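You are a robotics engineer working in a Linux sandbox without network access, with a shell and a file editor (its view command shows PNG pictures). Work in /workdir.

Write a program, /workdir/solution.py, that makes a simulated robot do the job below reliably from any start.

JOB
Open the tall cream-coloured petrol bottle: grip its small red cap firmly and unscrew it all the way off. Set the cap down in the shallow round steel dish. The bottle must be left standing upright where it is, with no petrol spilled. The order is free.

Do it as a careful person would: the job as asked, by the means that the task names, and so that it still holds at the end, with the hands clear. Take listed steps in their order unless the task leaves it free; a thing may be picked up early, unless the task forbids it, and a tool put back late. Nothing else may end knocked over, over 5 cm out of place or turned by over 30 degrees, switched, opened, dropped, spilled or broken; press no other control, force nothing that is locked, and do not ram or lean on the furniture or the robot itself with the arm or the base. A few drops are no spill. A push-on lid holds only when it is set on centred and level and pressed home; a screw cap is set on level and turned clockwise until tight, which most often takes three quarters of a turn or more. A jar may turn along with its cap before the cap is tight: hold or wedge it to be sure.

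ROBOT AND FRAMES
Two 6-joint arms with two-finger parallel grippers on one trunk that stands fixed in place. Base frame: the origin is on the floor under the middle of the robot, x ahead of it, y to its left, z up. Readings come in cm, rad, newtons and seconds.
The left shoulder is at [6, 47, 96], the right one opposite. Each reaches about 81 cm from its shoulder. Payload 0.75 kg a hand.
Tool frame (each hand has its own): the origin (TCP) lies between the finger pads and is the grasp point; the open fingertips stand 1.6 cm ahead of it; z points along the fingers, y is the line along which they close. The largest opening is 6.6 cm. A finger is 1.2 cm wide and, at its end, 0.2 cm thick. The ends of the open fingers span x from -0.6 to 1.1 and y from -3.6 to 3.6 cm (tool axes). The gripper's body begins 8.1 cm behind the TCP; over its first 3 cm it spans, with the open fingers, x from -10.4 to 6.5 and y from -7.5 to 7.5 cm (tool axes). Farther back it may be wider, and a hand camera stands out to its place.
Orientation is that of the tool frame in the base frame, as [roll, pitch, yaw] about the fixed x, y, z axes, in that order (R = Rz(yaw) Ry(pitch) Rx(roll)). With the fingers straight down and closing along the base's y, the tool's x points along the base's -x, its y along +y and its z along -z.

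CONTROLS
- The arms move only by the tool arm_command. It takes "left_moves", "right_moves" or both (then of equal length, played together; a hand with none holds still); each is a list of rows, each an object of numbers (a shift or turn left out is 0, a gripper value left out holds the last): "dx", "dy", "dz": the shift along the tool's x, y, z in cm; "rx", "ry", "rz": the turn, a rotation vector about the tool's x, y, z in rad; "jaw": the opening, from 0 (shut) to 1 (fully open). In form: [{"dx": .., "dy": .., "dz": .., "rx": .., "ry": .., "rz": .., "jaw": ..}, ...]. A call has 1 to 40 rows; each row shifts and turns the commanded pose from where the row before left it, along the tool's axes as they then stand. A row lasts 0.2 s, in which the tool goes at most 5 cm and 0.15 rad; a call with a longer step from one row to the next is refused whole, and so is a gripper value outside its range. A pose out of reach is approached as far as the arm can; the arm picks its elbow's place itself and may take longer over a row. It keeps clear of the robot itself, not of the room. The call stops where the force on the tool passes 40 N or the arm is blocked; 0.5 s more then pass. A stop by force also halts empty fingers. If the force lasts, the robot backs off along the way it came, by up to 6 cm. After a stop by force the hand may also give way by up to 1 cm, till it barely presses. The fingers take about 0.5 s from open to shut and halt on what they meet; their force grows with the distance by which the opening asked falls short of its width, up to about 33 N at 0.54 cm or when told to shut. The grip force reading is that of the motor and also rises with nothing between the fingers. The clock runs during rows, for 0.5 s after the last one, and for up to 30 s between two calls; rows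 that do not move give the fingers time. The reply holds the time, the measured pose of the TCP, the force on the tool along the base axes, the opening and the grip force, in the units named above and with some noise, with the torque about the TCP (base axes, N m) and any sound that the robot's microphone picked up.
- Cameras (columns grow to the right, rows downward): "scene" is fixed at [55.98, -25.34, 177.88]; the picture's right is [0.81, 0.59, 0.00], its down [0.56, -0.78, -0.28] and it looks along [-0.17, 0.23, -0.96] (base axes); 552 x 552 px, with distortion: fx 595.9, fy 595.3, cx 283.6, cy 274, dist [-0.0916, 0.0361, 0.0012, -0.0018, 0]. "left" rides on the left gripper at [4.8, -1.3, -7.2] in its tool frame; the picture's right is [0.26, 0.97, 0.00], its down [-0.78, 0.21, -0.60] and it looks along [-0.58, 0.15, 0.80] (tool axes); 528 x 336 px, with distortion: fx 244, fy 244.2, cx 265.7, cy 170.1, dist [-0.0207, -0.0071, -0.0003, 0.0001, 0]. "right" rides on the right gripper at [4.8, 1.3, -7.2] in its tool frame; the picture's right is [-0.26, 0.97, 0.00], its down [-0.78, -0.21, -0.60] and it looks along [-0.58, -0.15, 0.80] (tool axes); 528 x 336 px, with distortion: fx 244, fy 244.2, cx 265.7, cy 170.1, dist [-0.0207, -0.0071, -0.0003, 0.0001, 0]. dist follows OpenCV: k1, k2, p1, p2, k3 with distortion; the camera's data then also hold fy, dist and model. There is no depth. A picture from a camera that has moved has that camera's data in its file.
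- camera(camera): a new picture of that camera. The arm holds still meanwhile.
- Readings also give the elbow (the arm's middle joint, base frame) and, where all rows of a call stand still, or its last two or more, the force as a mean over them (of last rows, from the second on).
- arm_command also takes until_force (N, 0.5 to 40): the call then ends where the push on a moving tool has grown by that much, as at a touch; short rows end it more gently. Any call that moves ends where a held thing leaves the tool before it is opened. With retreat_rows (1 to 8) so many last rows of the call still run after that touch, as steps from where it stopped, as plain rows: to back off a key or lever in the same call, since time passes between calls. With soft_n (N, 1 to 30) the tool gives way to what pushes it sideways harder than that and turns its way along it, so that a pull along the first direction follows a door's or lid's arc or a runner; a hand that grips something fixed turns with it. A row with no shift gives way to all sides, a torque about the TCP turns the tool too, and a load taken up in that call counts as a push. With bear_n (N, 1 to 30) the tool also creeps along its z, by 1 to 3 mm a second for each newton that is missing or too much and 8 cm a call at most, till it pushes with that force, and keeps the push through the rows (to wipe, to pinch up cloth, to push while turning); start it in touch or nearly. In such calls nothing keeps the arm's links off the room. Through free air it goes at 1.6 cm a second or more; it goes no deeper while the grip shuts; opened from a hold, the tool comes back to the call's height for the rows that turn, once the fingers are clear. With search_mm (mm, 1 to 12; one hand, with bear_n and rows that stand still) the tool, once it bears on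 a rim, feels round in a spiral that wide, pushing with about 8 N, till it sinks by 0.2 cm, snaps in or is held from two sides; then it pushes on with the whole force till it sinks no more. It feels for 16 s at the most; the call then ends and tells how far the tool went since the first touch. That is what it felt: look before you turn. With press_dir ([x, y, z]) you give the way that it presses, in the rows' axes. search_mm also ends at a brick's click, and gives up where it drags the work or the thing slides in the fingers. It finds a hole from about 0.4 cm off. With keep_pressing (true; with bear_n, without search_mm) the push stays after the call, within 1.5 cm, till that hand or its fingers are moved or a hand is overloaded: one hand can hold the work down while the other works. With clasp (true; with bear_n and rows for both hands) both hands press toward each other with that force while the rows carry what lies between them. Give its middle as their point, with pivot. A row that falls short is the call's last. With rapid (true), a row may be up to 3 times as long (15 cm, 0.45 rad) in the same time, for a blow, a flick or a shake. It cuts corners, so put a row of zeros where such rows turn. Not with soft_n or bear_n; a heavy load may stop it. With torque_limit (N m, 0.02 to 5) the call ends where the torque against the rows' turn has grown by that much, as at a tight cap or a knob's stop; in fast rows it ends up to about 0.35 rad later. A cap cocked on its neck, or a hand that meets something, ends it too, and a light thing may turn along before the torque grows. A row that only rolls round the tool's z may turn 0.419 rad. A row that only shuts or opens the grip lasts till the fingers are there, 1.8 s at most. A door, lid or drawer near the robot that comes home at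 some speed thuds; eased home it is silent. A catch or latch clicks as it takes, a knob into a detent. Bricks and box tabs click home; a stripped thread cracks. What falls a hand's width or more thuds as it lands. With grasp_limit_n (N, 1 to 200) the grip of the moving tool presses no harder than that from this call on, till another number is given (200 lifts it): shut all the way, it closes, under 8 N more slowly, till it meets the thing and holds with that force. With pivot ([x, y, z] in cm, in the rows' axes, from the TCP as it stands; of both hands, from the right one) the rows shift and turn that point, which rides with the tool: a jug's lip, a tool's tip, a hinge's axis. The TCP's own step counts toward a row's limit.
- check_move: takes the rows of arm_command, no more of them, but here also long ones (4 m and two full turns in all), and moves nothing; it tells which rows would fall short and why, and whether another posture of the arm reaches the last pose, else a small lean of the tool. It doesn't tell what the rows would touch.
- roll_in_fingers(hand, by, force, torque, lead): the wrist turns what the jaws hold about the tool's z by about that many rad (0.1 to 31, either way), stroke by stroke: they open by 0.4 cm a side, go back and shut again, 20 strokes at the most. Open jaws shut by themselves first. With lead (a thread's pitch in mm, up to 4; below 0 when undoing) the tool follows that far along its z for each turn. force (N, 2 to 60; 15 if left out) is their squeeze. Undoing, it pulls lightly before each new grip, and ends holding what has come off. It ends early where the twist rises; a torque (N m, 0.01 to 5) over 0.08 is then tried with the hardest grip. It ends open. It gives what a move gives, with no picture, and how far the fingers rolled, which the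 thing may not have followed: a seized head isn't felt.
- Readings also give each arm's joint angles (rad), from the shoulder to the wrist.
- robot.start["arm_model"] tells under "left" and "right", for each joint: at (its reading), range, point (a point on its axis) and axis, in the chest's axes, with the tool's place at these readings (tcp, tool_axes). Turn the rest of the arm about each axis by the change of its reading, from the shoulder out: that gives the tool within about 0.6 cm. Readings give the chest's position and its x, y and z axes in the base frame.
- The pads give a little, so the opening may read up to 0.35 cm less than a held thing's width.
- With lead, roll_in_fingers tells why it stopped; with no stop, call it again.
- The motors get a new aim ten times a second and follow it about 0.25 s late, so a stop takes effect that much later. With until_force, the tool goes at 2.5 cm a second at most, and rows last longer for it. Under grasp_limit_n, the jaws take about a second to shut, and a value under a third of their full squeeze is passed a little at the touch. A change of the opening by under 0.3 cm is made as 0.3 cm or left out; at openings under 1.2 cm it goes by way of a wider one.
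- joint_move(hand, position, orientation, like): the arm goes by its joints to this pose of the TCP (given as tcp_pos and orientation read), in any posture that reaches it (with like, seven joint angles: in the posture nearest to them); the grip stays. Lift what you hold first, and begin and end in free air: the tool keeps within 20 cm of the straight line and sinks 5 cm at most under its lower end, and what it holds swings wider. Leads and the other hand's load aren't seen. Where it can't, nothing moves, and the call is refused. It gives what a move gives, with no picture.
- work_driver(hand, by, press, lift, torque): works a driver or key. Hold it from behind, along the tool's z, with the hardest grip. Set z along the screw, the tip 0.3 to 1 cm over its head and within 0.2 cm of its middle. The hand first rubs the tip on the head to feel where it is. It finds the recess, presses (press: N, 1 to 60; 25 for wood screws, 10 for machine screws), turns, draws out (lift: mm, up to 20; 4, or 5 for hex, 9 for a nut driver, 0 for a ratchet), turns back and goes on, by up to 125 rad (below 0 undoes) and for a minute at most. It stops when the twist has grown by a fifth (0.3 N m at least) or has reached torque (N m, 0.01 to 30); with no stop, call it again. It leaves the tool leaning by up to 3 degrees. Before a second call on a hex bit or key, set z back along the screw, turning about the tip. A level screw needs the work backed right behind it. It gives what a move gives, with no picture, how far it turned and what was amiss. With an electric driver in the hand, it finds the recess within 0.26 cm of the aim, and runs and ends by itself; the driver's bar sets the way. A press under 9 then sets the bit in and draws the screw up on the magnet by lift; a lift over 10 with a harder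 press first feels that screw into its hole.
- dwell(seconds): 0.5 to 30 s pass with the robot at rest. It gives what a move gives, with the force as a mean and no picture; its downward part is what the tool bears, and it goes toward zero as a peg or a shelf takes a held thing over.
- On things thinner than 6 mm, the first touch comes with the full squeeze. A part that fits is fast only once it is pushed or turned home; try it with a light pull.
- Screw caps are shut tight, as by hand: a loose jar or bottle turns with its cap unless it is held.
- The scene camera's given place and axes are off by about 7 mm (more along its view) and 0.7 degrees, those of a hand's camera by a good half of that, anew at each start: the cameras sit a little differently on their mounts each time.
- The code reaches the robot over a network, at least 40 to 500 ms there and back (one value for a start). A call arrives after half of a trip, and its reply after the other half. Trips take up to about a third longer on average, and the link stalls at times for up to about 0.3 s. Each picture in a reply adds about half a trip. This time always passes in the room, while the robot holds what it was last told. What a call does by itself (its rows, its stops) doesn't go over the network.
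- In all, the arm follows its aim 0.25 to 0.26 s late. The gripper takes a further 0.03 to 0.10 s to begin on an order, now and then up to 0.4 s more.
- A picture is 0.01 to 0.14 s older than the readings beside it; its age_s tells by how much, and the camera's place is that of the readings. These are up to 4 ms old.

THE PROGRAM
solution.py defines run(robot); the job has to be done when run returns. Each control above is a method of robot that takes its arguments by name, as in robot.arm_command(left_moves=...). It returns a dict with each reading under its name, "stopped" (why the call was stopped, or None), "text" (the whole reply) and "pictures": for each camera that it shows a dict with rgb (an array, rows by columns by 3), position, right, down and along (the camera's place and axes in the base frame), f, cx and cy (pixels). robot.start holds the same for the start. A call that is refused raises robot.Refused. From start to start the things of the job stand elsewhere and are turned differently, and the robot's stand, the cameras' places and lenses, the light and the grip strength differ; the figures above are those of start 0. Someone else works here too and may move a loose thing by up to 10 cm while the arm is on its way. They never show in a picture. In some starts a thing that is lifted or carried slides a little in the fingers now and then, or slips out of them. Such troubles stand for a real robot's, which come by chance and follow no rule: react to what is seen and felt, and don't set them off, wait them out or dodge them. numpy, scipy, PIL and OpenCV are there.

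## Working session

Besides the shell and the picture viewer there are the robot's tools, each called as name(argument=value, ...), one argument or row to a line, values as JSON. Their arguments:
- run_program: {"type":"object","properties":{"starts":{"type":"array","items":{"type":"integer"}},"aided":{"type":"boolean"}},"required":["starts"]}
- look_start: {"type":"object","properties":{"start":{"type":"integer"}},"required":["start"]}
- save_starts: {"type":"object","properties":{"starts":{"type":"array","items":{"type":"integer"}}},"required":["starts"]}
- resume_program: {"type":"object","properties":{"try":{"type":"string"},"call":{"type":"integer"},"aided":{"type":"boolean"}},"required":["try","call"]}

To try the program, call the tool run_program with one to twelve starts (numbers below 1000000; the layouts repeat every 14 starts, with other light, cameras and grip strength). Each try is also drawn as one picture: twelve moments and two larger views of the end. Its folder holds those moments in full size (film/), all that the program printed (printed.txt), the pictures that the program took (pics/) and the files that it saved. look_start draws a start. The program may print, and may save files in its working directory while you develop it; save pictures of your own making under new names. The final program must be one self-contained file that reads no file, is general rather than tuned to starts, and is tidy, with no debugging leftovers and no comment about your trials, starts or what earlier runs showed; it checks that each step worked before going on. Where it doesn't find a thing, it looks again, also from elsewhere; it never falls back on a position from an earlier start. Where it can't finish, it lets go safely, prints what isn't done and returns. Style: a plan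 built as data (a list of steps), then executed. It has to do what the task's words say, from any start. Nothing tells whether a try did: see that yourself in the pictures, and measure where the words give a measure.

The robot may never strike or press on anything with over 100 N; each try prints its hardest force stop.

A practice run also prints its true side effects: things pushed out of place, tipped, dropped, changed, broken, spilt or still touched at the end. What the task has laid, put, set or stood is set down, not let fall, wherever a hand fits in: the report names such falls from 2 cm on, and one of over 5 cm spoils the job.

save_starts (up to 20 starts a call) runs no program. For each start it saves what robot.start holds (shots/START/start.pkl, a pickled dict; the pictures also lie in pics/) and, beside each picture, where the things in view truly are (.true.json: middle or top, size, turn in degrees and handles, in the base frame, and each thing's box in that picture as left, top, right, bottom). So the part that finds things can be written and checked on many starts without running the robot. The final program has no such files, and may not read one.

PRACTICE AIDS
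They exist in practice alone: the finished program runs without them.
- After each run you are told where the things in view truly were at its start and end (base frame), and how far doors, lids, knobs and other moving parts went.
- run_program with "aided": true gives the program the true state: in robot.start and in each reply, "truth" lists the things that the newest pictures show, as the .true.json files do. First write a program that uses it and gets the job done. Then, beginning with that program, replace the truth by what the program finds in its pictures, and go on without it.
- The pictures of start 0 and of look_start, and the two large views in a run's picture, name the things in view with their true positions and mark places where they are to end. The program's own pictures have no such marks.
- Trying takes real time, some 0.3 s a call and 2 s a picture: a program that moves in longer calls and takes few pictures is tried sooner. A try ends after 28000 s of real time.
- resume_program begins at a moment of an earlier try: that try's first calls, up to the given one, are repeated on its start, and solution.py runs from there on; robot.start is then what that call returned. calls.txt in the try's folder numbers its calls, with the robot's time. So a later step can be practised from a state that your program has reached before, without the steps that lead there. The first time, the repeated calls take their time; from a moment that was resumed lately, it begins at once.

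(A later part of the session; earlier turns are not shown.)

```bash
cd /workdir/runs && sed -n '/MEDDLE/,$p' 014_start46/trace.txt | grep -v " l n=" | head -110 | cut -c1-200
```

```text
MEDDLE drop at row 0
      #50 t=114.3 r n=10 p=[36.93, 8.92, 106.31] F=22 gap=0.0 
TROUBLE Trouble('the cap slipped out of the fingers')
STEP clear the view | cap loose
      #51 t=115.9 r n=3 p=[36.99, 8.87, 106.34] F=9 gap=6.59 
      #52 t=117.9 r n=7 p=[37.07, 8.8, 108.73] F=22 gap=6.59 
      #53 t=120.6 r n=11 p=[38.11, 1.18, 115.61] F=6 gap=6.59 
      #54 t=126.2 r n=25 p=[30.31, -47.09, 115.67] F=13 gap=6.59 
STEP find the bottle, the cap and the dish | cap loose
      #59 pic scene {'lid': ([37.4, 8.3, 103.0], -171.0, 25)}
    find_dish ([ 40.5  -13.75  79.4 ], 0.73)
    find_open_bottle ([ 38.     5.75 102.3 ], 0.04)
    find_capped_bottle ([ 37.25   8.   102.3 ], 0.99)
    find_capped_bottle ([ 37.25   8.   102.3 ], 0.99)
STEP hold the bottle | cap on the bottle
      #61 pic left 
    find_cap_near ([ 39.21   8.81 104.26], 1.63, [-0.25  0.28  0.08], 4.52, 0.72)
      #63 pic left 
    find_cap_near ([ 39.05   9.26 104.29], 1.78, [-0.02 -0.03 -0.01], 3.93, 0.55)
      #65 pic left 
    find_cap_near ([ 38.94   9.17 103.91], 1.70, [ 0.06 -0.04 -0.01], 3.80, 0.51)
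      #67 pic left 
    find_cap_near ([ 38.72   8.95 103.83], 1.52, [-0.26  0.27  0.04], 3.45, 0.74)
      #69 pic left 
    find_cap_near ([ 38.56   9.   103.71], 1.54, [-0.26  0.27  0.04], 3.02, 0.68)
STEP unscrew the cap and lift it off | cap on the bottle
      #73 t=163.3 r n=19 p=[34.82, -1.0, 110.05] F=7 gap=6.59 
      #74 pic right {'pet': ([37.3, 8.0, 90.4], -83.0, 0), 'lid': ([37.6, 8.2, 103.0], -170.0, 23)}
    find_cap_near ([ 37.75   8.69 103.9 ], 2.19, [-0.17  0.3  -0.07], 4.17, 0.82)
    plan_stroke [35.   26.31 94.31] dist 64.1
      #75 t=166.6 r n=8 p=[37.96, 4.16, 107.76] F=19 gap=6.59 
      #76 pic right 
    find_cap_near ([ 37.61   8.51 103.06], 2.02, [-0.25  0.25 -0.09], 3.58, 0.66)
      #77 t=171.6 r n=15 p=[37.79, 8.38, 103.45] F=20 gap=6.59 
      #78 pic right 
    find_cap_near None
      #79 pic right {'lid': ([37.6, 8.2, 103.0], -170.0, 22)}
    find_cap_near None
TROUBLE Trouble('the right camera does not see the cap on the bottle')
STEP clear the view | cap on the bottle
      #80 t=175.6 r n=7 p=[37.91, 8.52, 105.69] F=21 gap=6.59 
      #81 t=178.4 r n=11 p=[38.77, 0.93, 112.98] F=17 gap=6.59 
      #82 t=184.4 r n=27 p=[30.25, -47.08, 115.84] F=13 gap=6.59 
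STEP find the bottle, the cap and the dish | cap on the bottle
      #87 pic scene {'pet': ([37.2, 8.1, 90.4], -83.0, 0), 'lid': ([37.2, 8.1, 102.7], -167.0, 0)}
    find_dish ([ 40.5  -13.75  79.4 ], 0.73)
    find_open_bottle ([ 38.    5.5 102.3], 0.03)
    find_capped_bottle ([ 37.    8.  102.3], 0.64)
    find_capped_bottle ([ 37.    8.  102.3], 0.64)
STEP hold the bottle | cap on the bottle
      #89 pic left 
    find_cap_near ([ 39.02   8.56 103.92], 1.47, [-0.02 -0.04 -0.01], 6.43, 0.85)
      #91 pic left 
    find_cap_near ([ 38.81   8.62 103.74], 1.48, [-0.03 -0.03 -0.01], 6.29, 0.86)
      #93 pic left 
    find_cap_near ([ 38.64   8.66 103.58], 1.48, [-0.03 -0.04 -0.01], 6.42, 0.88)
      #95 pic left 
    find_cap_near ([ 38.49   8.75 103.47], 1.48, [-0.03 -0.03 -0.01], 6.10, 0.89)
      #97 pic left 
    find_cap_near ([ 38.33   8.79 103.36], 1.47, [-0.03 -0.03 -0.  ], 5.47, 0.83)
STEP unscrew the cap and lift it off | cap on the bottle
      #100 t=220.3 r n=19 p=[34.67, -1.13, 109.95] F=6 gap=6.59 
      #101 pic right 
    find_cap_near ([ 37.34   8.56 103.4 ], 1.45, [ 0.01  0.07 -0.02], 6.33, 0.76)
    plan_stroke [35.   26.57 94.57] dist 63.8
      #102 t=223.7 r n=8 p=[37.57, 4.07, 107.4] F=20 gap=6.59 
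      #103 pic right 
    find_cap_near ([ 37.21   8.59 102.66], 1.43, [-0.01  0.04 -0.01], 6.33, 0.78)
      #104 t=228.6 r n=15 p=[37.34, 8.43, 103.0] F=19 gap=6.59 
      #105 pic right 
    find_cap_near ([ 36.97   8.56 102.75], 1.50, [ 0.    0.05 -0.  ], 5.66, 0.95)
      #106 t=232.2 r n=10 p=[36.93, 8.61, 103.21] F=20 gap=6.59 
      #107 pic right 
    find_cap_near ([ 36.97   8.53 102.71], 1.49, [-0.01  0.04 -0.  ], 5.85, 0.91)
    close_in miss [ 0.06 -0.03  0.02] lag [ 0.02  0.31 -0.33]
      #108 t=238.5 r n=23 p=[36.84, 8.71, 103.2] F=20 gap=6.59 
      #109 pic right 
    find_cap_near ([ 36.07   9.11 103.26], 1.49, [ 0.1   0.02 -0.  ], 5.45, 0.95)
      #110 t=242.9 r n=10 p=[36.17, 9.1, 103.66] F=21 gap=6.59 
      #111 pic right 
    find_cap_near ([ 36.06   9.14 103.24], 1.48, [ 0.1   0.02 -0.01], 5.73, 0.94)
    close_in miss [-0.01  0.08 -0.03] lag [ 0.16  0.2  -0.34]
      #112 t=245.9 r n=3 p=[36.12, 9.28, 103.64] F=11 gap=3.16 
      #113 t=251.2 r n=24 p=[36.54, 9.18, 103.1] F=13 gap=2.81 
      #114 t=252.8 r n=5 p=[36.59, 9.17, 104.06] F=16 gap=2.81 
      #115 pic right {'pet': ([36.9, 7.5, 90.4], -64.0, 1), 'lid': ([37.1, 7.4, 103.6], -144.0, 1)}
    bare_neck 1.72
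      #116 t=254.7 r n=6 p=[37.02, 8.97, 105.92] F=14 gap=2.81 
      #117 pic right {'pet': ([36.9, 7.5, 90.4], -64.0, 0), 'lid': ([37.5, 7.2, 105.4], -144.0, 1)}
    bare_neck 2.56
      #118 t=257.1 r n=9 p=[43.48, 4.76, 106.12] F=15 gap=2.81 
    lift_cap True turned 340
STEP set the cap down in the dish | cap in the hand
    plan_reach_down right [ 40.5  -13.75  81.1 ][43.93 65.  ]
      #119 t=261.0 r n=14 p=[38.37, -15.55, 93.93] F=15 gap=2.81 
      #120 pic right {'lid': ([37.8, -17.2, 94.1], 160.0, 33)}
    find_dish ([ 41.5  -11.75  79.4 ], 0.37)
    plan_reach_down right [ 41.5  -11.75  81.1 ][44.79 65.  ]
      #121 t=263.2 r n=5 p=[41.59, -11.89, 88.27] F=13 gap=2.81 
      #122 t=265.4 r n=8 p=[41.92, -11.39, 84.56] F=6 gap=2.81 
      #123 t=266.4 r n=2 p=[41.92, -11.39, 84.17] F=6 gap=2.81 
      #124 t=267.3 r n=2 p=[41.91, -11.4, 83.72] F=6 gap=2.81 
      #125 t=268.3 r n=2 p=[41.89, -11.39, 83.44] F=7 gap=2.81 
      #126 t=269.2 r n=2 p=[41.92, -11.39, 83.0] F=6 gap=2.81 
      #127 t=270.2 r n=2 p=[41.92, -11.39, 82.66] F=5 gap=2.81 
      #128 t=271.4 r n=2 p=[41.95, -11.35, 82.37] F=7 gap=2.81 
      #129 t=272.4 r n=2 p=[41.95, -11.33, 81.98] F=6 gap=2.81 
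      #130 t=273.5 r n=2 p=[41.94, -11.38, 81.64] F=6 gap=2.81 
      #131 t=274.5 r n=2 p=[41.99, -11.3, 81.59] F=11 gap=2.81 
      #132 t=275.5 r n=2 p=[42.08, -11.24, 81.62] F=15 gap=2.81 
```

```bash
cd /workdir/dev && ls -la && wc -l main.py && sed -n 1,330p main.py
```

```text
total 318868
drwxr-xr-x 2 agent agent      4096 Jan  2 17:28 .
drwxr-xr-x 7 agent agent      4096 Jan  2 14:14 ..
-rw-r--r-- 1 agent agent 326206113 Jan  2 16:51 bench.pkl
-rw-r--r-- 1 agent agent       950 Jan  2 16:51 bench.py
-rw-r--r-- 1 agent agent       949 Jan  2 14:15 cam.py
-rw-r--r-- 1 agent agent      1178 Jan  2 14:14 e1.py
-rw-r--r-- 1 agent agent      2818 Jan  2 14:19 e2.py
-rw-r--r-- 1 agent agent       867 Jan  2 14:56 lg.py
-rw-r--r-- 1 agent agent      3977 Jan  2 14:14 lib.py
-rw-r--r-- 1 agent agent     49402 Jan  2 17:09 main.py
-rw-r--r-- 1 agent agent     35652 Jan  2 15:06 main_v1.py
-rw-r--r-- 1 agent agent     47658 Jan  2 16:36 main_v2.py
-rw-r--r-- 1 agent agent      1898 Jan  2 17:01 meddle.py
-rw-r--r-- 1 agent agent       882 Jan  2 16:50 mkbench.py
-rw-r--r-- 1 agent agent       711 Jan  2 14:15 mont.py
-rw-r--r-- 1 agent agent      9733 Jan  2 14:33 offs.pkl
-rw-r--r-- 1 agent agent      1125 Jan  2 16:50 ov.py
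-rw-r--r-- 1 agent agent      3139 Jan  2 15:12 rec.py
-rw-r--r-- 1 agent agent       553 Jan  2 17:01 sc.py
-rw-r--r-- 1 agent agent       453 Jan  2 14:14 t1.py
-rw-r--r-- 1 agent agent       856 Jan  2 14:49 t10.py
-rw-r--r-- 1 agent agent       265 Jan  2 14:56 t11.py
-rw-r--r-- 1 agent agent      1204 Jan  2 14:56 t12.py
-rw-r--r-- 1 agent agent      1319 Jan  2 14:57 t13.py
-rw-r--r-- 1 agent agent       817 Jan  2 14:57 t14.py
-rw-r--r-- 1 agent agent       604 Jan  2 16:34 t15.py
-rw-r--r-- 1 agent agent       579 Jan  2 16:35 t16.py
-rw-r--r-- 1 agent agent       454 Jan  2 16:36 t17.py
-rw-r--r-- 1 agent agent       310 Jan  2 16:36 t18.py
-rw-r--r-- 1 agent agent       449 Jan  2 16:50 t19.py
-rw-r--r-- 1 agent agent       904 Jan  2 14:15 t2.py
-rw-r--r-- 1 agent agent       272 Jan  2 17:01 t20.py
-rw-r--r-- 1 agent agent       913 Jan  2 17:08 t21.py
-rw-r--r-- 1 agent agent       636 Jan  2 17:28 t22.py
-rw-r--r-- 1 agent agent       762 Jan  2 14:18 t3.py
-rw-r--r-- 1 agent agent      1143 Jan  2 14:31 t4.py
-rw-r--r-- 1 agent agent      3327 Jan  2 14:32 t5.py
-rw-r--r-- 1 agent agent       749 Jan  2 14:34 t6.py
-rw-r--r-- 1 agent agent      1143 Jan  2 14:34 t7.py
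-rw-r--r-- 1 agent agent      1388 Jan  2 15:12 t8.py
-rw-r--r-- 1 agent agent       866 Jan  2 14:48 t9.py
-rw-r--r-- 1 agent agent      3856 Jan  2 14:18 vis.py
-rw-r--r-- 1 agent agent      2344 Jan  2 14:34 vis2.py
1038 main.py
"""Unscrew the red cap of the petrol bottle and set it down in the steel dish.

The left hand holds the bottle by its conical shoulder. The right hand takes the
cap from the side and swings round the bottle's axis, stroke by stroke, until a
light pull lifts the cap off. The scene camera finds things roughly; each hand
steers the last centimetres by its own camera. Lengths are in cm, angles in rad.
"""
from collections import namedtuple
from dataclasses import dataclass
from itertools import product

import cv2
import numpy as np
from numpy.linalg import norm
from scipy import ndimage
from scipy.spatial.transform import Rotation

UP = np.array([0.0, 0.0, 1.0])
DEG = np.pi / 180

# The things of the job.
BENCH_Z = 78.0
BENCH_AREA = ((24, -65), (72, 55))
SHARED_AREA = ((20, -32), (68, 40))     # the part of the bench that both arms can get at
CAP_Z = BENCH_Z + 24.3
CAP_R, CAP_H = 1.7, 1.6
COLLAR_H = 0.22
COLLAR_DROP = 1.2               # from the middle of the tight cap to the red collar under it
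MOUTH_R = 1.35
BOTTLE_PROFILE = ((BENCH_Z + 16.5, BENCH_Z + 22.5), (4.1, 1.7))     # heights, radii
DISH_FLOOR_R, DISH_FLOOR_H = 6.25, 1.4
DISH_RIM_R, DISH_RIM_H = 7.3, 4.2

# The hands. Points and boxes are in the tool frame.
FULL_GAP = 6.6
RELEASE_GAP = 5.4
PINCH = np.array([0.4, 0.0, 0.2])       # where a held cap sits
FINGER_OUTLINE = np.array([[1.73, 1.83, -2.5], [1.06, -0.11, 1.3], [0.07, -0.12, 1.3], [-1.63, 0.33, -3.5]])
HAND_BOXES = (((0, 1.1), (-3.1, 3.1), (-1, 1.3)), ((-1, 1.6), (-4.2, 4.2), (-3, -2)), ((-2, 2.5), (-5.5, 5.5), (-6, -4)),
              ((-3, 6.5), (-6, 6), (-8, -6)), ((-10.4, 6.5), (-7.5, 7.5), (-11, -8)),
              ((-15, 0), (-3.5, 3.5), (-16, -9)), ((-5, 5), (-5, 5), (-24, -11)))
HAND_POINTS = np.array([p for box in HAND_BOXES for p in product(*(np.linspace(*span, 5) for span in box))])
FOREARM_R = 5.0

# The work.
LOOKOUTS = ((34, 0.5, 85 * DEG), (32, 0.3, 75 * DEG), (30, 0.15, 65 * DEG))  # x, share of the shoulder's y, pitch
HOLD_BELOW_CAP = 4.1
HOLD_PITCH = -8 * DEG
HOLD_APPROACH = ((13, 7), (10, 4), (6.5, 2.4), (3, 1.6), (0, 1.2))  # how far back and above, look by look
RUN_UP = 3.0                    # a run this long leaves every joint's friction acting the same way each time
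MOST_LAG = 4.0                  # the soft arm is never aimed farther than this beyond its goal
FIRST_PULL_AFTER = 250 * DEG
PULL = 1.9
CLEAR_OF_NECK = 2.6
ROUNDS = 7

ON_BOTTLE, IN_HAND, LOOSE, IN_DISH = ANYWHERE = ("on the bottle", "in the hand", "loose", "in the dish")

Pose = namedtuple("Pose", "p R")
Found = namedtuple("Found", "place score")
CapFit = namedtuple("CapFit", "centre drop lean strength quality")
LyingCap = namedtuple("LyingCap", "centre axis misfit")
Stroke = namedtuple("Stroke", "pitch first last")
Reach = namedtuple("Reach", "spot heading pitch")
Step = namedtuple("Step", "name when action")


@dataclass
class Grip:
    """A way to take the cap: where the hand sees it, and where the soft arm must aim to get there."""
    heading: float
    pitch: float
    seen: np.ndarray
    aim: np.ndarray


class Trouble(Exception):
    """A step did not work."""


# ---------------------------------------------------------------- geometry

def unit(v):
    return v / norm(v, axis=-1, keepdims=True)


def level(heading):
    return np.array([np.cos(heading), np.sin(heading), 0.0])


def bearing(v):
    return np.arctan2(v[1], v[0])


def apart(a, b):
    """The level distance between points."""
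    return norm((a - b)[..., :2], axis=-1)


def turn(vector):
    return Rotation.from_rotvec(vector).as_matrix()


def turn_of(R):
    return Rotation.from_matrix(R).as_rotvec()


def hand_axes(heading, pitch, camera_up=False):
    """Tool axes for fingers that point along heading, dip by pitch and close in the level."""
    z = level(heading) * np.cos(pitch) - UP * np.sin(pitch)
    y = level(heading + (-np.pi / 2 if camera_up else np.pi / 2))
    return np.column_stack([np.cross(y, z), y, z])


def pinch_pose(point, heading, pitch):
    R = hand_axes(heading, pitch)
    return Pose(point - R @ PINCH, R)


def shifted(pose, by):
    return Pose(pose.p + by, pose.R)


def backed(pose, by):
    return shifted(pose, -by * pose.R[:, 2])


def between(start, goal, step, turn_step=4 * DEG, pivot=np.zeros(3)):
    """The poses after start on the way to goal; the pivot, a point of the tool, goes in a line."""
    a, b = start.p + start.R @ pivot, goal.p + goal.R @ pivot
    swing = turn_of(goal.R @ start.R.T)
    count = int(max(norm(b - a) / step, norm(swing) / turn_step)) + 1
    axes = [(t, turn(t * swing) @ start.R) for t in np.arange(1, count + 1) / count]
    return [Pose(a + t * (b - a) - R @ pivot, R) for t, R in axes]


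def bottle_clearance(points, bottle):
    beside = apart(points, bottle) - np.interp(points[:, 2], *BOTTLE_PROFILE)
    return np.maximum(beside, points[:, 2] - CAP_Z - CAP_H / 2).min()


def dish_clearance(points, dish):
    beside = abs(apart(points, dish) - (DISH_FLOOR_R + DISH_RIM_R) / 2) - (DISH_RIM_R - DISH_FLOOR_R) / 2
    return np.maximum(beside, points[:, 2] - BENCH_Z - DISH_RIM_H).min()


# ---------------------------------------------------------------- pictures

class View:
    """A picture with its camera's data."""

    def __init__(self, picture):
        self.rgb = np.asarray(picture["rgb"], np.float32)
        self.pos = np.array(picture["position"], float)
        self.R = Rotation.from_matrix(np.column_stack([picture[k] for k in ("right", "down", "along")])).as_matrix()
        self.K = np.array([[picture["f"], 0, picture["cx"]], [0, picture.get("fy", picture["f"]), picture["cy"]], [0, 0, 1.0]])
        self.dist = np.array(picture.get("dist", np.zeros(5)), float)
        r, g, b = np.moveaxis(cv2.GaussianBlur(self.rgb, (0, 0), 0.6), 2, 0)
        self.red_excess = np.maximum(r - g - 1.2 * np.maximum(g - b, 0), 0)
        self.red = self.red_excess / (r + g + b + 40)
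        self.light = np.log(self.rgb.mean(2) + 15)

    def pixel(self, points):
        c = (points - self.pos) @ self.R
        x, y = (c[..., i] / np.maximum(c[..., 2], 1e-3) for i in (0, 1))
        k1, k2, p1, p2, k3 = self.dist
        r2 = np.minimum(x * x + y * y, 3)
        g = 1 + r2 * (k1 + r2 * (k2 + r2 * k3))
        u = x * g + 2 * p1 * x * y + p2 * (r2 + 2 * x * x)
        v = y * g + p1 * (r2 + 2 * y * y) + 2 * p2 * x * y
        return np.stack([u * self.K[0, 0] + self.K[0, 2], v * self.K[1, 1] + self.K[1, 2]], -1)

    def rays(self, pixels):
        flat = cv2.undistortPoints(np.array(pixels, float).reshape(-1, 1, 2), self.K, self.dist)[:, 0]
        return unit(np.column_stack([flat, np.ones(len(flat))]) @ self.R.T)

    def blank_fingers(self, pose, gap):
        """Take the part of a hand's picture that the fingers and their load cover out of the brightness image."""
        rows, columns = np.indices(self.light.shape)
        rays = np.dstack([columns, rows, np.ones_like(rows)]) @ np.linalg.inv(self.K).T @ self.R.T @ pose.R
        camera = pose.R.T @ (self.pos - pose.p)
        _, y, z = np.moveaxis(camera + rays * (1.5 - camera[0]) / np.minimum(rays[..., :1], -1e-3), 2, 0)
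        self.light[z < np.maximum(1.5 - 1.7 * np.maximum(abs(y) - gap / 2 - 0.3, 0), -2.9)] = np.nan

    def cream(self):
        r, g, b = np.moveaxis(cv2.GaussianBlur(self.rgb, (0, 0), 1) + 8, 2, 0)
        return ramp(r / g, 1.25, 1.17) * ramp(g / b, 0.98, 1.04) * ramp(g, 45, 70)

    def red_outlines(self):
        """The outlines of the red patches, for several degrees of redness."""
        for threshold in (0.25, 0.15, 0.08):
            mask = cv2.morphologyEx((self.red > threshold).astype(np.uint8), cv2.MORPH_OPEN, np.ones((5, 5), np.uint8))
            for outline in cv2.findContours(mask, cv2.RETR_EXTERNAL, cv2.CHAIN_APPROX_NONE)[0]:
                if cv2.contourArea(outline) > 60:
                    yield outline


def ramp(value, zero, one):
    return np.clip((value - zero) / (one - zero), 0, 1)


def sample(image, pixels):
    return ndimage.map_coordinates(image, [pixels[..., 1], pixels[..., 0]], order=1, cval=np.nan)


def fall(image, pixels, normals, reach):
    """By how much the image falls across each pixel, along its normal."""
    return np.nan_to_num(sample(image, pixels - reach * normals) - sample(image, pixels + reach * normals))


def edge_normals(view, points, tangents):
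    pixels = view.pixel(points)
    along = unit(view.pixel(points + 0.01 * tangents) - pixels)
    return pixels, np.column_stack([along[:, 1], -along[:, 0]])


def finger_offset(views):
    """How far from their places the open fingers appear in (view, pose) pairs, in tool axes, and how well."""
    points, tangents = [], []
    for side in (1, -1):
        corners = (FINGER_OUTLINE + [0, FULL_GAP / 2, 0]) * [1, side, 1]
        for a, b, count in zip(corners, corners[1:], (20, 8, 20)):
            points.append(a + np.linspace(0.1, 0.9, count)[:, None] * (b - a))
            tangents.append(np.tile(side * (b - a), (count, 1)))
    points, tangents = np.concatenate(points), np.concatenate(tangents)
    offset, best = np.zeros(3), 0.0
    for span, count, blur in ((1.3, 21, 1.5), (0.24, 9, 0.8), (0.08, 9, 0.6)):
        shifts = offset + np.array(list(product(np.linspace(-span, span, count), repeat=3)))
        score = np.zeros(len(shifts))
        for view, pose in views:
            pixels, normals = edge_normals(view, pose.p + (points + offset) @ pose.R.T, tangents @ pose.R.T)
            normals *= np.sign(normals[24] @ (pixels[72] - pixels[24]))
            moved = view.pixel(pose.p + (points + shifts[:, None]) @ pose.R.T)
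            bright = cv2.GaussianBlur(view.rgb.max(2), (0, 0), blur)
            behind = np.nan_to_num(sample(bright, pixels + 12 * normals), nan=255)
            score += np.tanh(-3 * fall(bright, moved, normals, 1.6 * blur) / (behind + 40)).mean(1) / len(views)
        offset, best = shifts[score.argmax()], score.max()
    return Found(offset, best)


# The cap, seen from close by

SIDE_POINTS, ARC_POINTS = 14, 24


def front_arc(eye, angles):
    """Points round the cap's upright axis, at angles from the side that faces the eye."""
    facing = bearing(eye) + np.asarray(angles)
    return CAP_R * np.column_stack([np.cos(facing), np.sin(facing), np.zeros(len(facing))])


def cap_edges(view, centre, drop, lean):
    """Edge points of the cap's sides, of its rims and of the collar: offsets, pixels and the way in which the red ends."""
    R = turn(lean)
    eye = R.T @ (view.pos - centre)
    limb = np.arccos(min(CAP_R / norm(eye[:2]), 0.99))
    near = np.linspace(-0.8, 0.8, ARC_POINTS) * limb
    far = np.pi + np.linspace(-0.8, 0.8, ARC_POINTS) * (np.pi - limb)
    edges = []
    for angle in (limb, -limb):
        out = front_arc(eye, np.full(SIDE_POINTS, angle))
        edges.append((out + np.outer(np.linspace(-0.65, 0.65, SIDE_POINTS), UP), np.tile(UP, (SIDE_POINTS, 1)), out))
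    arcs = [(far, CAP_H / 2, 1)] if eye[2] > CAP_H / 2 + 0.05 * norm(eye) else []
    arcs += [(near, CAP_H / 2, 1), (near, -CAP_H / 2, -1), (near, COLLAR_H / 2 - drop, 1), (near, -COLLAR_H / 2 - drop, -1)]
    for angles, height, way in arcs:
        edges.append((front_arc(eye, angles) + height * UP, front_arc(eye, angles + np.pi / 2),
                      np.tile(way * UP, (ARC_POINTS, 1))))
    points, tangents, outward = (np.concatenate(part) @ R.T for part in zip(*edges))
    pixels, normals = edge_normals(view, centre + points, tangents)
    normals *= np.sign(((view.pixel(centre + points + 0.01 * outward) - pixels) * normals).sum(1))[:, None]
    return points, pixels, normals


def match_cap(view, guess, scales, drops, leans, span):
    """The best outline of those that differ so from the guess and lie up to span pixels off it.

    A good outline has strong edges, and no red beside the cap's two sides.
    """
    rows, columns = view.red.shape
    red = cv2.GaussianBlur(view.red, (0, 0), 1.0)
    down, across = np.gradient(red)
    shifts = np.array(list(product(range(-span, span + 1), repeat=2)))[:, None]

    def at(image, pixels):
        u, v = np.moveaxis(np.round(pixels).astype(int) + shifts, 2, 0)
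        return image[v.clip(0, rows - 1), u.clip(0, columns - 1)]

    fits = []
    for scale, drop, lean in product(scales, drops, leans):
        centre = view.pos + (guess - view.pos) * scale
        _, pixels, normals = cap_edges(view, centre, drop, lean)
        slope = at(across, pixels) * normals[:, 0] + at(down, pixels) * normals[:, 1]
        beside = at(red, (pixels + 4 * normals)[:2 * SIDE_POINTS])
        score = -slope.clip(-0.05, 0.05).sum(1) - 0.1 * ramp(beside, 0.08, 0.2).sum(1)
        ray = view.rays(view.pixel(centre) + shifts[score.argmax(), 0])[0]
        fits.append(CapFit(view.pos + ray * norm(centre - view.pos), drop, lean, score.max(), 0.0))
    return max(fits, key=lambda fit: fit.strength - 3 * norm(fit.lean) ** 2)


def fit_cap(view, rough):
    """Refine a rough match of cap and collar. They may seem to lean, as the hand's turn is read only roughly."""
    sight = unit(rough.centre - view.pos)
    across = unit(np.cross(sight, UP))
    leans = [(roll * sight + tip * across) * DEG for roll, tip in product((-4, 0, 4), range(-12, 13, 4))]
    centre, drop, lean, strength, _ = match_cap(
        view, rough.centre, np.exp(np.linspace(-0.075, 0.075, 7)), (rough.drop - 0.05, rough.drop + 0.05), leans, 6)
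    for width in (2.4, 2.0, 1.6, 1.6):
        points, pixels, normals = cap_edges(view, centre, drop, lean)
        steps = np.arange(-width, width + 0.01, 0.2)
        falls = fall(view.red_excess, pixels[:, None] + steps[:, None] * normals[:, None], normals[:, None], 0.8)
        miss = steps[(falls * (1 - 0.3 * (steps / width) ** 2)).argmax(1)]
        contrast = fall(view.red, pixels + miss[:, None] * normals, normals, 1.5)
        on_collar = (np.arange(len(points)) >= len(points) - 2 * ARC_POINTS)[:, None]
        J = np.column_stack([((view.pixel(centre + points + 0.01 * way) - pixels) * normals).sum(1) / 0.01
                             for way in (*np.eye(3), -UP * on_collar, np.cross(sight, points), np.cross(across, points))])
        change = np.zeros(6)
        for _ in range(6):
            weight = ramp(contrast, 0, 0.1) / (1 + ((miss - J @ change) / 0.6) ** 2)
            change = np.linalg.solve(J.T @ (weight[:, None] * J) + np.diag([1, 1, 1, 10, 300, 300]), J.T @ (weight * miss))
        centre, drop, lean = centre + change[:3], drop + change[3], lean + change[4] * sight + change[5] * across
    return CapFit(centre, drop, lean, strength, np.mean((abs(miss - J @ change) < 1) & (contrast > 0.03)))


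def find_cap_near(view, guess, within, drop=COLLAR_DROP):
    """The cap on the bottle in a close picture, or None."""
    seeds = []
    for seed in [guess] + [fit_lying_cap(view, outline, [UP]).centre for outline in view.red_outlines()]:
        if norm(seed - guess) < within + 3 and abs(seed[2] - CAP_Z) < 7 and all(norm(seed - s) > 0.8 for s in seeds):
            seeds.append(seed)
    matches = [match_cap(view, seed, np.exp(np.linspace(-0.25, 0.25, 15)), (drop, drop + 0.15), [np.zeros(3)],
```

```bash
cd /workdir/dev && sed -n 330,700p main.py
```

```text
    matches = [match_cap(view, seed, np.exp(np.linspace(-0.25, 0.25, 15)), (drop, drop + 0.15), [np.zeros(3)],
                         int(min(25, 0.8 * view.K[0, 0] / norm(seed - view.pos)))) for seed in seeds]
    fits = [fit_cap(view, rough) for rough in sorted(matches, key=lambda fit: -fit.strength)[:3]]
    best = max(fits, key=lambda fit: fit.strength, default=None)
    return best if best and best.quality > 0.5 and best.strength > 3 and norm(best.centre - guess) < within else None


def bare_neck(view, centre):
    """How much bare neck shows between the held cap and the collar."""
    depths = np.arange(0, 3.6, 0.04)
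    points = centre + front_arc(view.pos - centre, np.linspace(-0.4, 0.4, 9)) - depths[:, None, None] * UP
    red = np.median(np.nan_to_num(sample(view.red, view.pixel(points))), axis=1)
    bare = red < 0.4 * np.median(red[depths < 0.4])
    first = bare.argmax()
    if not bare[first] or depths[first] > CAP_H / 2 + 0.8:
        return 0.0
    return 0.04 * np.append(bare[first:], False).argmin()


def fit_lying_cap(view, outline, axes):
    """Where a cap is, with its axis one of these, that is as wide in all directions as this outline."""
    rays = view.rays(outline)
    sight = unit(rays.mean(0))
    ways = turn(np.outer(np.arange(12) * np.pi / 12, sight)) @ unit(np.cross(sight, view.R[:, 1]))
    spread = rays / (rays @ sight)[:, None] @ ways.T
    widths = np.ptp(spread, axis=0) + 1 / view.K[0, 0]
    middle = sight + (spread.max(0) + spread.min(0)) @ ways / len(ways)
    fits = []
    for axis in axes:
        true_widths = 2 * CAP_R * np.sqrt(1.0001 - (ways @ axis) ** 2) + CAP_H * abs(ways @ axis)
        distance = true_widths @ widths / (widths @ widths)
        fits.append(LyingCap(view.pos + distance * middle, axis, np.std(true_widths - distance * widths)))
    return min(fits, key=lambda fit: fit.misfit)


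def find_lying_cap(view, guess, within):
    """A cap that lies flat or on its side in a close picture, or None."""
    axes = [UP] + [level(angle) for angle in np.arange(0, 180, 10) * DEG]
    fits = [fit_lying_cap(view, outline, axes) for outline in view.red_outlines()]
    fits = [fit for fit in fits if fit.misfit < 0.2 and apart(fit.centre, guess) < within and abs(fit.centre[2] - guess[2]) < 4]
    return min(fits, key=lambda fit: fit.misfit + 0.02 * norm(fit.centre - view.pos), default=None)


# The bench, seen from above

class Overhead:
    """A picture redrawn as seen from straight above, in level planes."""

    PER_CM, MARGIN = 4, 8

    def __init__(self, view, area):
        self.view = view
        self.x, self.y = np.meshgrid(*(np.arange(low - self.MARGIN, high + self.MARGIN, 1 / self.PER_CM)
                                       for low, high in zip(*area)))
        self.inside = (self.x >= area[0][0]) & (self.x <= area[1][0]) & (self.y >= area[0][1]) & (self.y <= area[1][1])

    def plane(self, image, z):
        pixels = self.view.pixel(np.dstack([self.x, self.y, np.full(self.x.shape, z)])).astype(np.float32)
        return cv2.remap(image, pixels[..., 0], pixels[..., 1], cv2.INTER_LINEAR, borderValue=np.nan)

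    def ring_mean(self, plane, inner, outer, weight=np.ones_like):
        reach = np.arange(-int(outer * self.PER_CM), int(outer * self.PER_CM) + 1) / self.PER_CM
        x, y = np.meshgrid(reach, reach)
        ring = (np.hypot(x, y) >= inner) & (np.hypot(x, y) <= outer)
        kernel = (ring * weight(np.arctan2(y, x)) / ring.sum()).astype(np.float32)
        return cv2.filter2D(np.nan_to_num(plane).astype(np.float32), -1, kernel, borderType=cv2.BORDER_CONSTANT)

    def circle(self, plane, radius, faint):
        """How well the edges run round each place at this radius, from -1 to 1."""
        gy, gx = np.gradient(cv2.GaussianBlur(plane, (0, 0), 0.8) * self.PER_CM)
        power = gx * gx + gy * gy + faint ** 2
        band = (radius - 0.32, radius + 0.32)
        return (self.ring_mean((gx * gx - gy * gy) / power, *band, lambda a: np.cos(2 * a))
                + self.ring_mean(2 * gx * gy / power, *band, lambda a: np.sin(2 * a)))

    def tinted(self, z):
        return ramp(self.plane(self.view.red, z), 0.01, 0.07)

    def red_disc(self, z):
        tinted = self.tinted(z)
        return ((self.ring_mean(tinted, 0, 1.2) + 2 * self.ring_mean(tinted, 1.2, 1.8)) / 3
                * (1 - self.ring_mean(tinted, 2.5, 3.3)) * self.circle(self.plane(self.view.red, z), CAP_R, 0.05).clip(0))

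    def cream_shoulder(self):
        return self.ring_mean(self.plane(self.view.cream(), CAP_Z - 8), 2.5, 3.7)

    def best(self, score, z):
        i = np.unravel_index((score * self.inside).argmax(), score.shape)
        return Found(np.array([self.x[i], self.y[i], z]), float(score[i] * self.inside[i]))


def around(point, reach):
    return point[:2] - reach, point[:2] + reach


def find_capped_bottle(view):
    """The most likely place of a red cap over a cream shoulder."""
    top = Overhead(view, SHARED_AREA)
    return top.best(top.red_disc(CAP_Z + 0.3) * (0.3 + top.cream_shoulder()), CAP_Z)


def find_open_bottle(view):
    """The most likely place of a dark round mouth over a red collar and a cream shoulder."""
    top = Overhead(view, SHARED_AREA)
    lip = top.plane(view.light, CAP_Z + 0.5)
    darker = top.ring_mean(top.plane(view.light, CAP_Z - 8), 2.5, 3.7) - top.ring_mean(lip, 0, 0.9)
    mouth = ramp(darker, 0.1, 0.5) * top.circle(lip, MOUTH_R, 0.3).clip(0) * (1 - top.ring_mean(top.tinted(CAP_Z + 0.5), 0, 0.9))
    collar = ramp(top.ring_mean(top.tinted(CAP_Z - COLLAR_DROP), 1.4, 2.1), 0.02, 0.15)
    return top.best(mouth * collar * top.cream_shoulder(), CAP_Z)


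def find_dish(view, area=BENCH_AREA, rises=(0,)):
    """The most likely place of the dish's floor, by the circles of floor and rim."""
    top, found = Overhead(view, area), []
    for rise in rises:
        floor = top.plane(view.light, BENCH_Z + DISH_FLOOR_H + rise)
        rim = top.plane(view.light, BENCH_Z + DISH_RIM_H + rise)
        seen = (top.ring_mean(np.isfinite(floor), DISH_FLOOR_R - 0.3, DISH_FLOOR_R + 0.3)
                + top.ring_mean(np.isfinite(rim), DISH_RIM_R - 0.3, DISH_RIM_R + 0.3))
        circles = (top.circle(floor, DISH_FLOOR_R, 0.15) + top.circle(rim, DISH_RIM_R, 0.15)) / np.sqrt(2 * np.maximum(seen, 1))
        bright = top.ring_mean(ramp(floor, 3.9, 4.4) - 1, 0, DISH_FLOOR_R) * 0.5 + 1
        found.append(top.best(circles * bright, BENCH_Z + DISH_FLOOR_H))
    return max(found, key=lambda entry: entry.score)


def find_loose_cap(view, bottle):
    """The most likely place of a cap that lies on the bench or in the dish, leaving out what the bottle covers."""
    top = Overhead(view, BENCH_AREA)
    z = BENCH_Z + 1.8
    score = top.red_disc(z)
    for height in np.arange(BENCH_Z + 4, min(CAP_Z + 1, view.pos[2] - 1)):
        on_axis = np.array([bottle[0], bottle[1], height])
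        behind = view.pos + (on_axis - view.pos) * (view.pos[2] - z) / (view.pos[2] - height)
        score[np.hypot(top.x - behind[0], top.y - behind[1]) < 3.5] = 0
    return top.best(score, z)


# ---------------------------------------------------------------- arms

class Arm:
    """One arm: its kinematics, its moves and its camera."""

    STRAIGHT_HAND = np.array([[0, 0, 1], [0, 1, 0], [-1, 0, 0]], float)

    def __init__(self, robot, side):
        self.robot, self.side = robot, side
        model = robot.start["arm_model"][side]
        shoulder, elbow, wrist = (np.array(model["point"][i]) for i in (1, 3, 5))
        self.shoulder = shoulder + robot.start["chest position"]
        self.upper, self.fore, self.hand = norm(elbow - shoulder), norm(wrist - elbow), norm(model["tcp"] - wrist)
        self.lowest_lift = np.arcsin((elbow - shoulder)[2] / self.upper) + model["at"][1] - model["range"][1][1]
        self.rest = Pose(self.shoulder + [24, 0, 20], hand_axes(0, np.pi / 2))
        self.read(robot.start)
        self.aim = self.pose
        self.first_view = (View(robot.start["pictures"][side]), self.pose)
        self.camera_offset = None
        self.carrying = False

    def read(self, reply):
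        self.reply = reply
        self.pose = Pose(np.array(reply[self.side + "_tcp_pos"], float),
                         Rotation.from_euler("xyz", reply[self.side + "_orientation"]).as_matrix())
        self.pinch = self.pose.p + self.pose.R @ PINCH
        self.gap = reply[self.side + "_finger_gap"]

    # Kinematics

    def heading_to(self, point):
        return bearing(point - self.shoulder)

    def joints(self, pose):
        """Swing, lift of the upper arm and of the forearm, and the wrist's roll, bend and roll."""
        wrist = pose.p - self.hand * pose.R[:, 2] - self.shoulder
        reach, a, b = norm(wrist), self.upper, self.fore
        rise = np.arcsin(wrist[2] / reach)
        upper = rise + np.arccos(np.clip((a * a + reach * reach - b * b) / (2 * a * reach), -1, 1))
        fore = rise - np.arccos(np.clip((b * b + reach * reach - a * a) / (2 * b * reach), -1, 1))
        M = (turn(UP * bearing(wrist)) @ turn([0, -fore, 0])).T @ pose.R @ self.STRAIGHT_HAND.T
        return np.array([bearing(wrist), upper, fore,
                         np.arctan2(M[1, 0], -M[2, 0]), np.arccos(np.clip(M[0, 0], -1, 1)), np.arctan2(M[0, 1], M[0, 2])])

    def pose_at(self, joints):
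        swing, upper, fore, roll, bend, twist = joints
        wrist = (self.shoulder + level(swing) * (self.upper * np.cos(upper) + self.fore * np.cos(fore))
                 + UP * (self.upper * np.sin(upper) + self.fore * np.sin(fore)))
        R = (Rotation.from_euler("ZY", [swing, -fore]) * Rotation.from_euler("XYX", [roll, bend, twist])).as_matrix()
        return Pose(wrist + self.hand * R[:, 0], R @ self.STRAIGHT_HAND)

    def reaches(self, pose, elbow=25 * DEG):
        """Whether the pose lies clear of the joints' limits, the stretched elbow and the straight wrist."""
        _, upper, fore, roll, bend, twist = self.joints(pose)
        return (elbow < upper - fore < 2.7 and upper > self.lowest_lift + 0.03
                and 0.2 < bend < 2.1 and max(abs(roll), abs(twist)) < 2.7)

    def body(self, pose):
        """Points on the hand and on the underside of the forearm."""
        swing, _, fore = self.joints(pose)[:3]
        along = level(swing) * np.cos(fore) + UP * np.sin(fore)
        axis = pose.p - self.hand * pose.R[:, 2] - np.outer(np.linspace(0, self.fore, 10), along)
        sides = FOREARM_R * (np.outer([-1, 0, 1], level(swing + np.pi / 2)) - UP)
        return np.concatenate([pose.p + HAND_POINTS @ pose.R.T, (axis[:, None] + sides).reshape(-1, 3)])

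    def sweep(self, start, goal):
        """The poses on the way by the joints."""
        a, b = self.joints(start), self.joints(goal)
        count = int(abs(b - a).max() / 0.08) + 1
        return [self.pose_at(a + t * (b - a)) for t in np.arange(1, count) / count] + [goal]

    def viewpoint(self, target, heading, pitch, place):
        """A pose, as steep as the arm reaches up to this pitch, that has the target at this place in the tool frame."""
        for dip in np.arange(pitch, 0, -5 * DEG):
            R = hand_axes(heading, dip)
            if self.reaches(Pose(target - R @ place, R)):
                return Pose(target - R @ place, R)
        raise Trouble(f"the {self.side} hand cannot get a view of the place")

    # Moves

    def follow(self, poses, gap=None):
        """Command these poses, about one a row. Returns why the arm stopped, or None."""
        poses = [pose for a, b in zip([self.aim] + poses, poses) for pose in between(a, b, 3.5, 0.13)]
        stopped = None
        while poses and not stopped:
            rows = []
            for pose in poses[:40]:
                change = np.concatenate([self.aim.R.T @ (pose.p - self.aim.p), turn_of(self.aim.R.T @ pose.R)])
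                rows.append(dict(zip(("dx", "dy", "dz", "rx", "ry", "rz"), map(float, change))))
                if gap is not None:
                    rows[-1]["jaw"] = float(gap / FULL_GAP)
                self.aim = pose
            reply = self.robot.arm_command(**{self.side + "_moves": rows})
            self.read(reply)
            stopped, poses = reply["stopped"], poses[40:]
            if stopped or f"{self.side} hand out of reach" in reply["text"]:
                self.aim = self.pose
        lost = bool(stopped) and "left the tool" in stopped
        if self.carrying and (not self.holds_cap() or lost and f"({self.side} hand)" in stopped):
            self.carrying = False
            raise Trouble("the cap slipped out of the fingers")
        if lost:
            raise Trouble("a hand lost its hold")
        return stopped

    def run(self, poses):
        """Go through the poses. At long reach the joints' friction alone can trip the force limit, so carry on after a stop."""
        for _ in range(3):
            stopped = self.follow(poses + poses[-1:])
            if not stopped:
                return
            off = [norm(pose.p - self.aim.p) + self.hand * norm(turn_of(pose.R @ self.aim.R.T)) for pose in poses]
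            nearest = int(np.argmin(off))
            if nearest == len(poses) - 1 and off[-1] < 1.5:
                return
            poses = between(self.aim, poses[nearest], 0.5) + poses[nearest + 1:]
        raise Trouble(f"the {self.side} arm is held up ({stopped})")

    def move(self, goal, step=1.5):
        self.run(between(self.aim, goal, step))

    def settle(self, goal, within):
        """Move in a line, and make up for the soft joints' lag until the hand reads the goal."""
        for _ in range(7):
            lag = self.aim.p - self.pose.p
            self.move(shifted(goal, lag * min(1, MOST_LAG / (norm(lag) + 1e-6))), 1.0)
            if norm(goal.p - self.pose.p) < within:
                return
        if norm(goal.p - self.pose.p) > within + 1:
            raise Trouble(f"the {self.side} hand does not get to its place")

    def close_in(self, grip, see):
        """Bring the cap between the pads. Each correction takes a new run-up, since sticking joints ignore small steps."""
        for _ in range(5):
            goal = pinch_pose(grip.aim, grip.heading, grip.pitch)
            out, ready = backed(self.aim, RUN_UP), backed(goal, RUN_UP)
            self.run(between(self.aim, out, 1.1) + between(out, ready, 1.1, 5 * DEG, PINCH + [0, 0, RUN_UP])
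                     + between(ready, goal, 0.7))
            grip.seen = see(self, grip.seen, 2.5)
            miss = grip.seen - self.pinch
            grip.aim = grip.aim + miss
            if (abs(self.pose.R.T @ miss) < [0.28, 0.3, 0.4]).all():
                return
            if norm(grip.aim - grip.seen) > MOST_LAG:
                break
        raise Trouble(f"the {self.side} hand does not get to the cap")

    def new_grip(self, seen, heading, pitch):
        return Grip(heading, pitch, seen, seen + self.aim.p - self.pose.p)

    def lower_to_touch(self, expected_z):
        """Go down until the hand no longer follows."""
        self.move(shifted(self.aim, UP * min(-0.6, expected_z + 2.5 - self.pose.p[2])), 0.7)
        free_lag = self.pose.p[2] - self.aim.p[2]
        while self.aim.p[2] + free_lag > expected_z - 4.5:
            if self.follow([shifted(self.aim, -0.35 * UP)] * 2):
                return
            lag = self.pose.p[2] - self.aim.p[2]
            free_lag = min(free_lag, lag)
            if lag > free_lag + 0.65:
                return
        raise Trouble("nothing was felt under the hand")

    # Fingers and camera

    def set_gap(self, gap):
        for _ in range(3):
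            if not self.follow([self.aim] * 3, gap):
                break
        if self.gap < gap - 0.6:
            raise Trouble(f"the {self.side} fingers do not open")

    def holds_cap(self):
        return 1.0 < self.gap < 4.0

    def take_cap(self):
        self.set_gap(0)
        if not self.holds_cap():
            raise Trouble("the fingers missed the cap")

    def raw_look(self):
        return View(self.robot.camera(camera=self.side)["pictures"][self.side])

    def look(self):
        view = self.raw_look()
        view.pos = view.pos - self.pose.R @ self.camera_offset
        view.blank_fingers(self.pose, self.gap)
        return view

    def calibrate(self):
        """Find where the camera really sits, from where it sees the open fingers."""
        offset, score = finger_offset([self.first_view, (self.raw_look(), self.pose)])
        self.camera_offset = offset if score > 0.25 else np.zeros(3)


# ---------------------------------------------------------------- the job

class Job:
    def __init__(self, robot):
        self.robot = robot
        self.left, self.right = Arm(robot, "left"), Arm(robot, "right")
        self.bottle = self.dish = None          # where they were last seen
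        self.dish_missed_at = None              # where a hand looked for the dish in vain
        self.lying_at = None                    # where the cap lies; None while it is on the bottle or in a hand
        self.taken_off = self.set_down = False
        self.bottle_stands = False
        self.hold_heading = None
        self.drop = COLLAR_DROP
        self.turned = 0.0
        self.views = []

    @property
    def carrier(self):
        return next((arm for arm in (self.right, self.left) if arm.carrying), None)

    @property
    def cap_is(self):
        if self.carrier:
            return IN_HAND
        if not self.taken_off:
            return ON_BOTTLE
        return IN_DISH if self.set_down and self.lies_in_dish() else LOOSE

    def lies_in_dish(self):
        return self.lying_at is not None and apart(self.lying_at, self.dish) < DISH_FLOOR_R

    # Getting about

    def clearance(self, arm, pose):
        points = arm.body(pose)
        room = [points[:, 2].min() - BENCH_Z]
        if self.bottle is not None:
            room.append(bottle_clearance(points, self.bottle))
```

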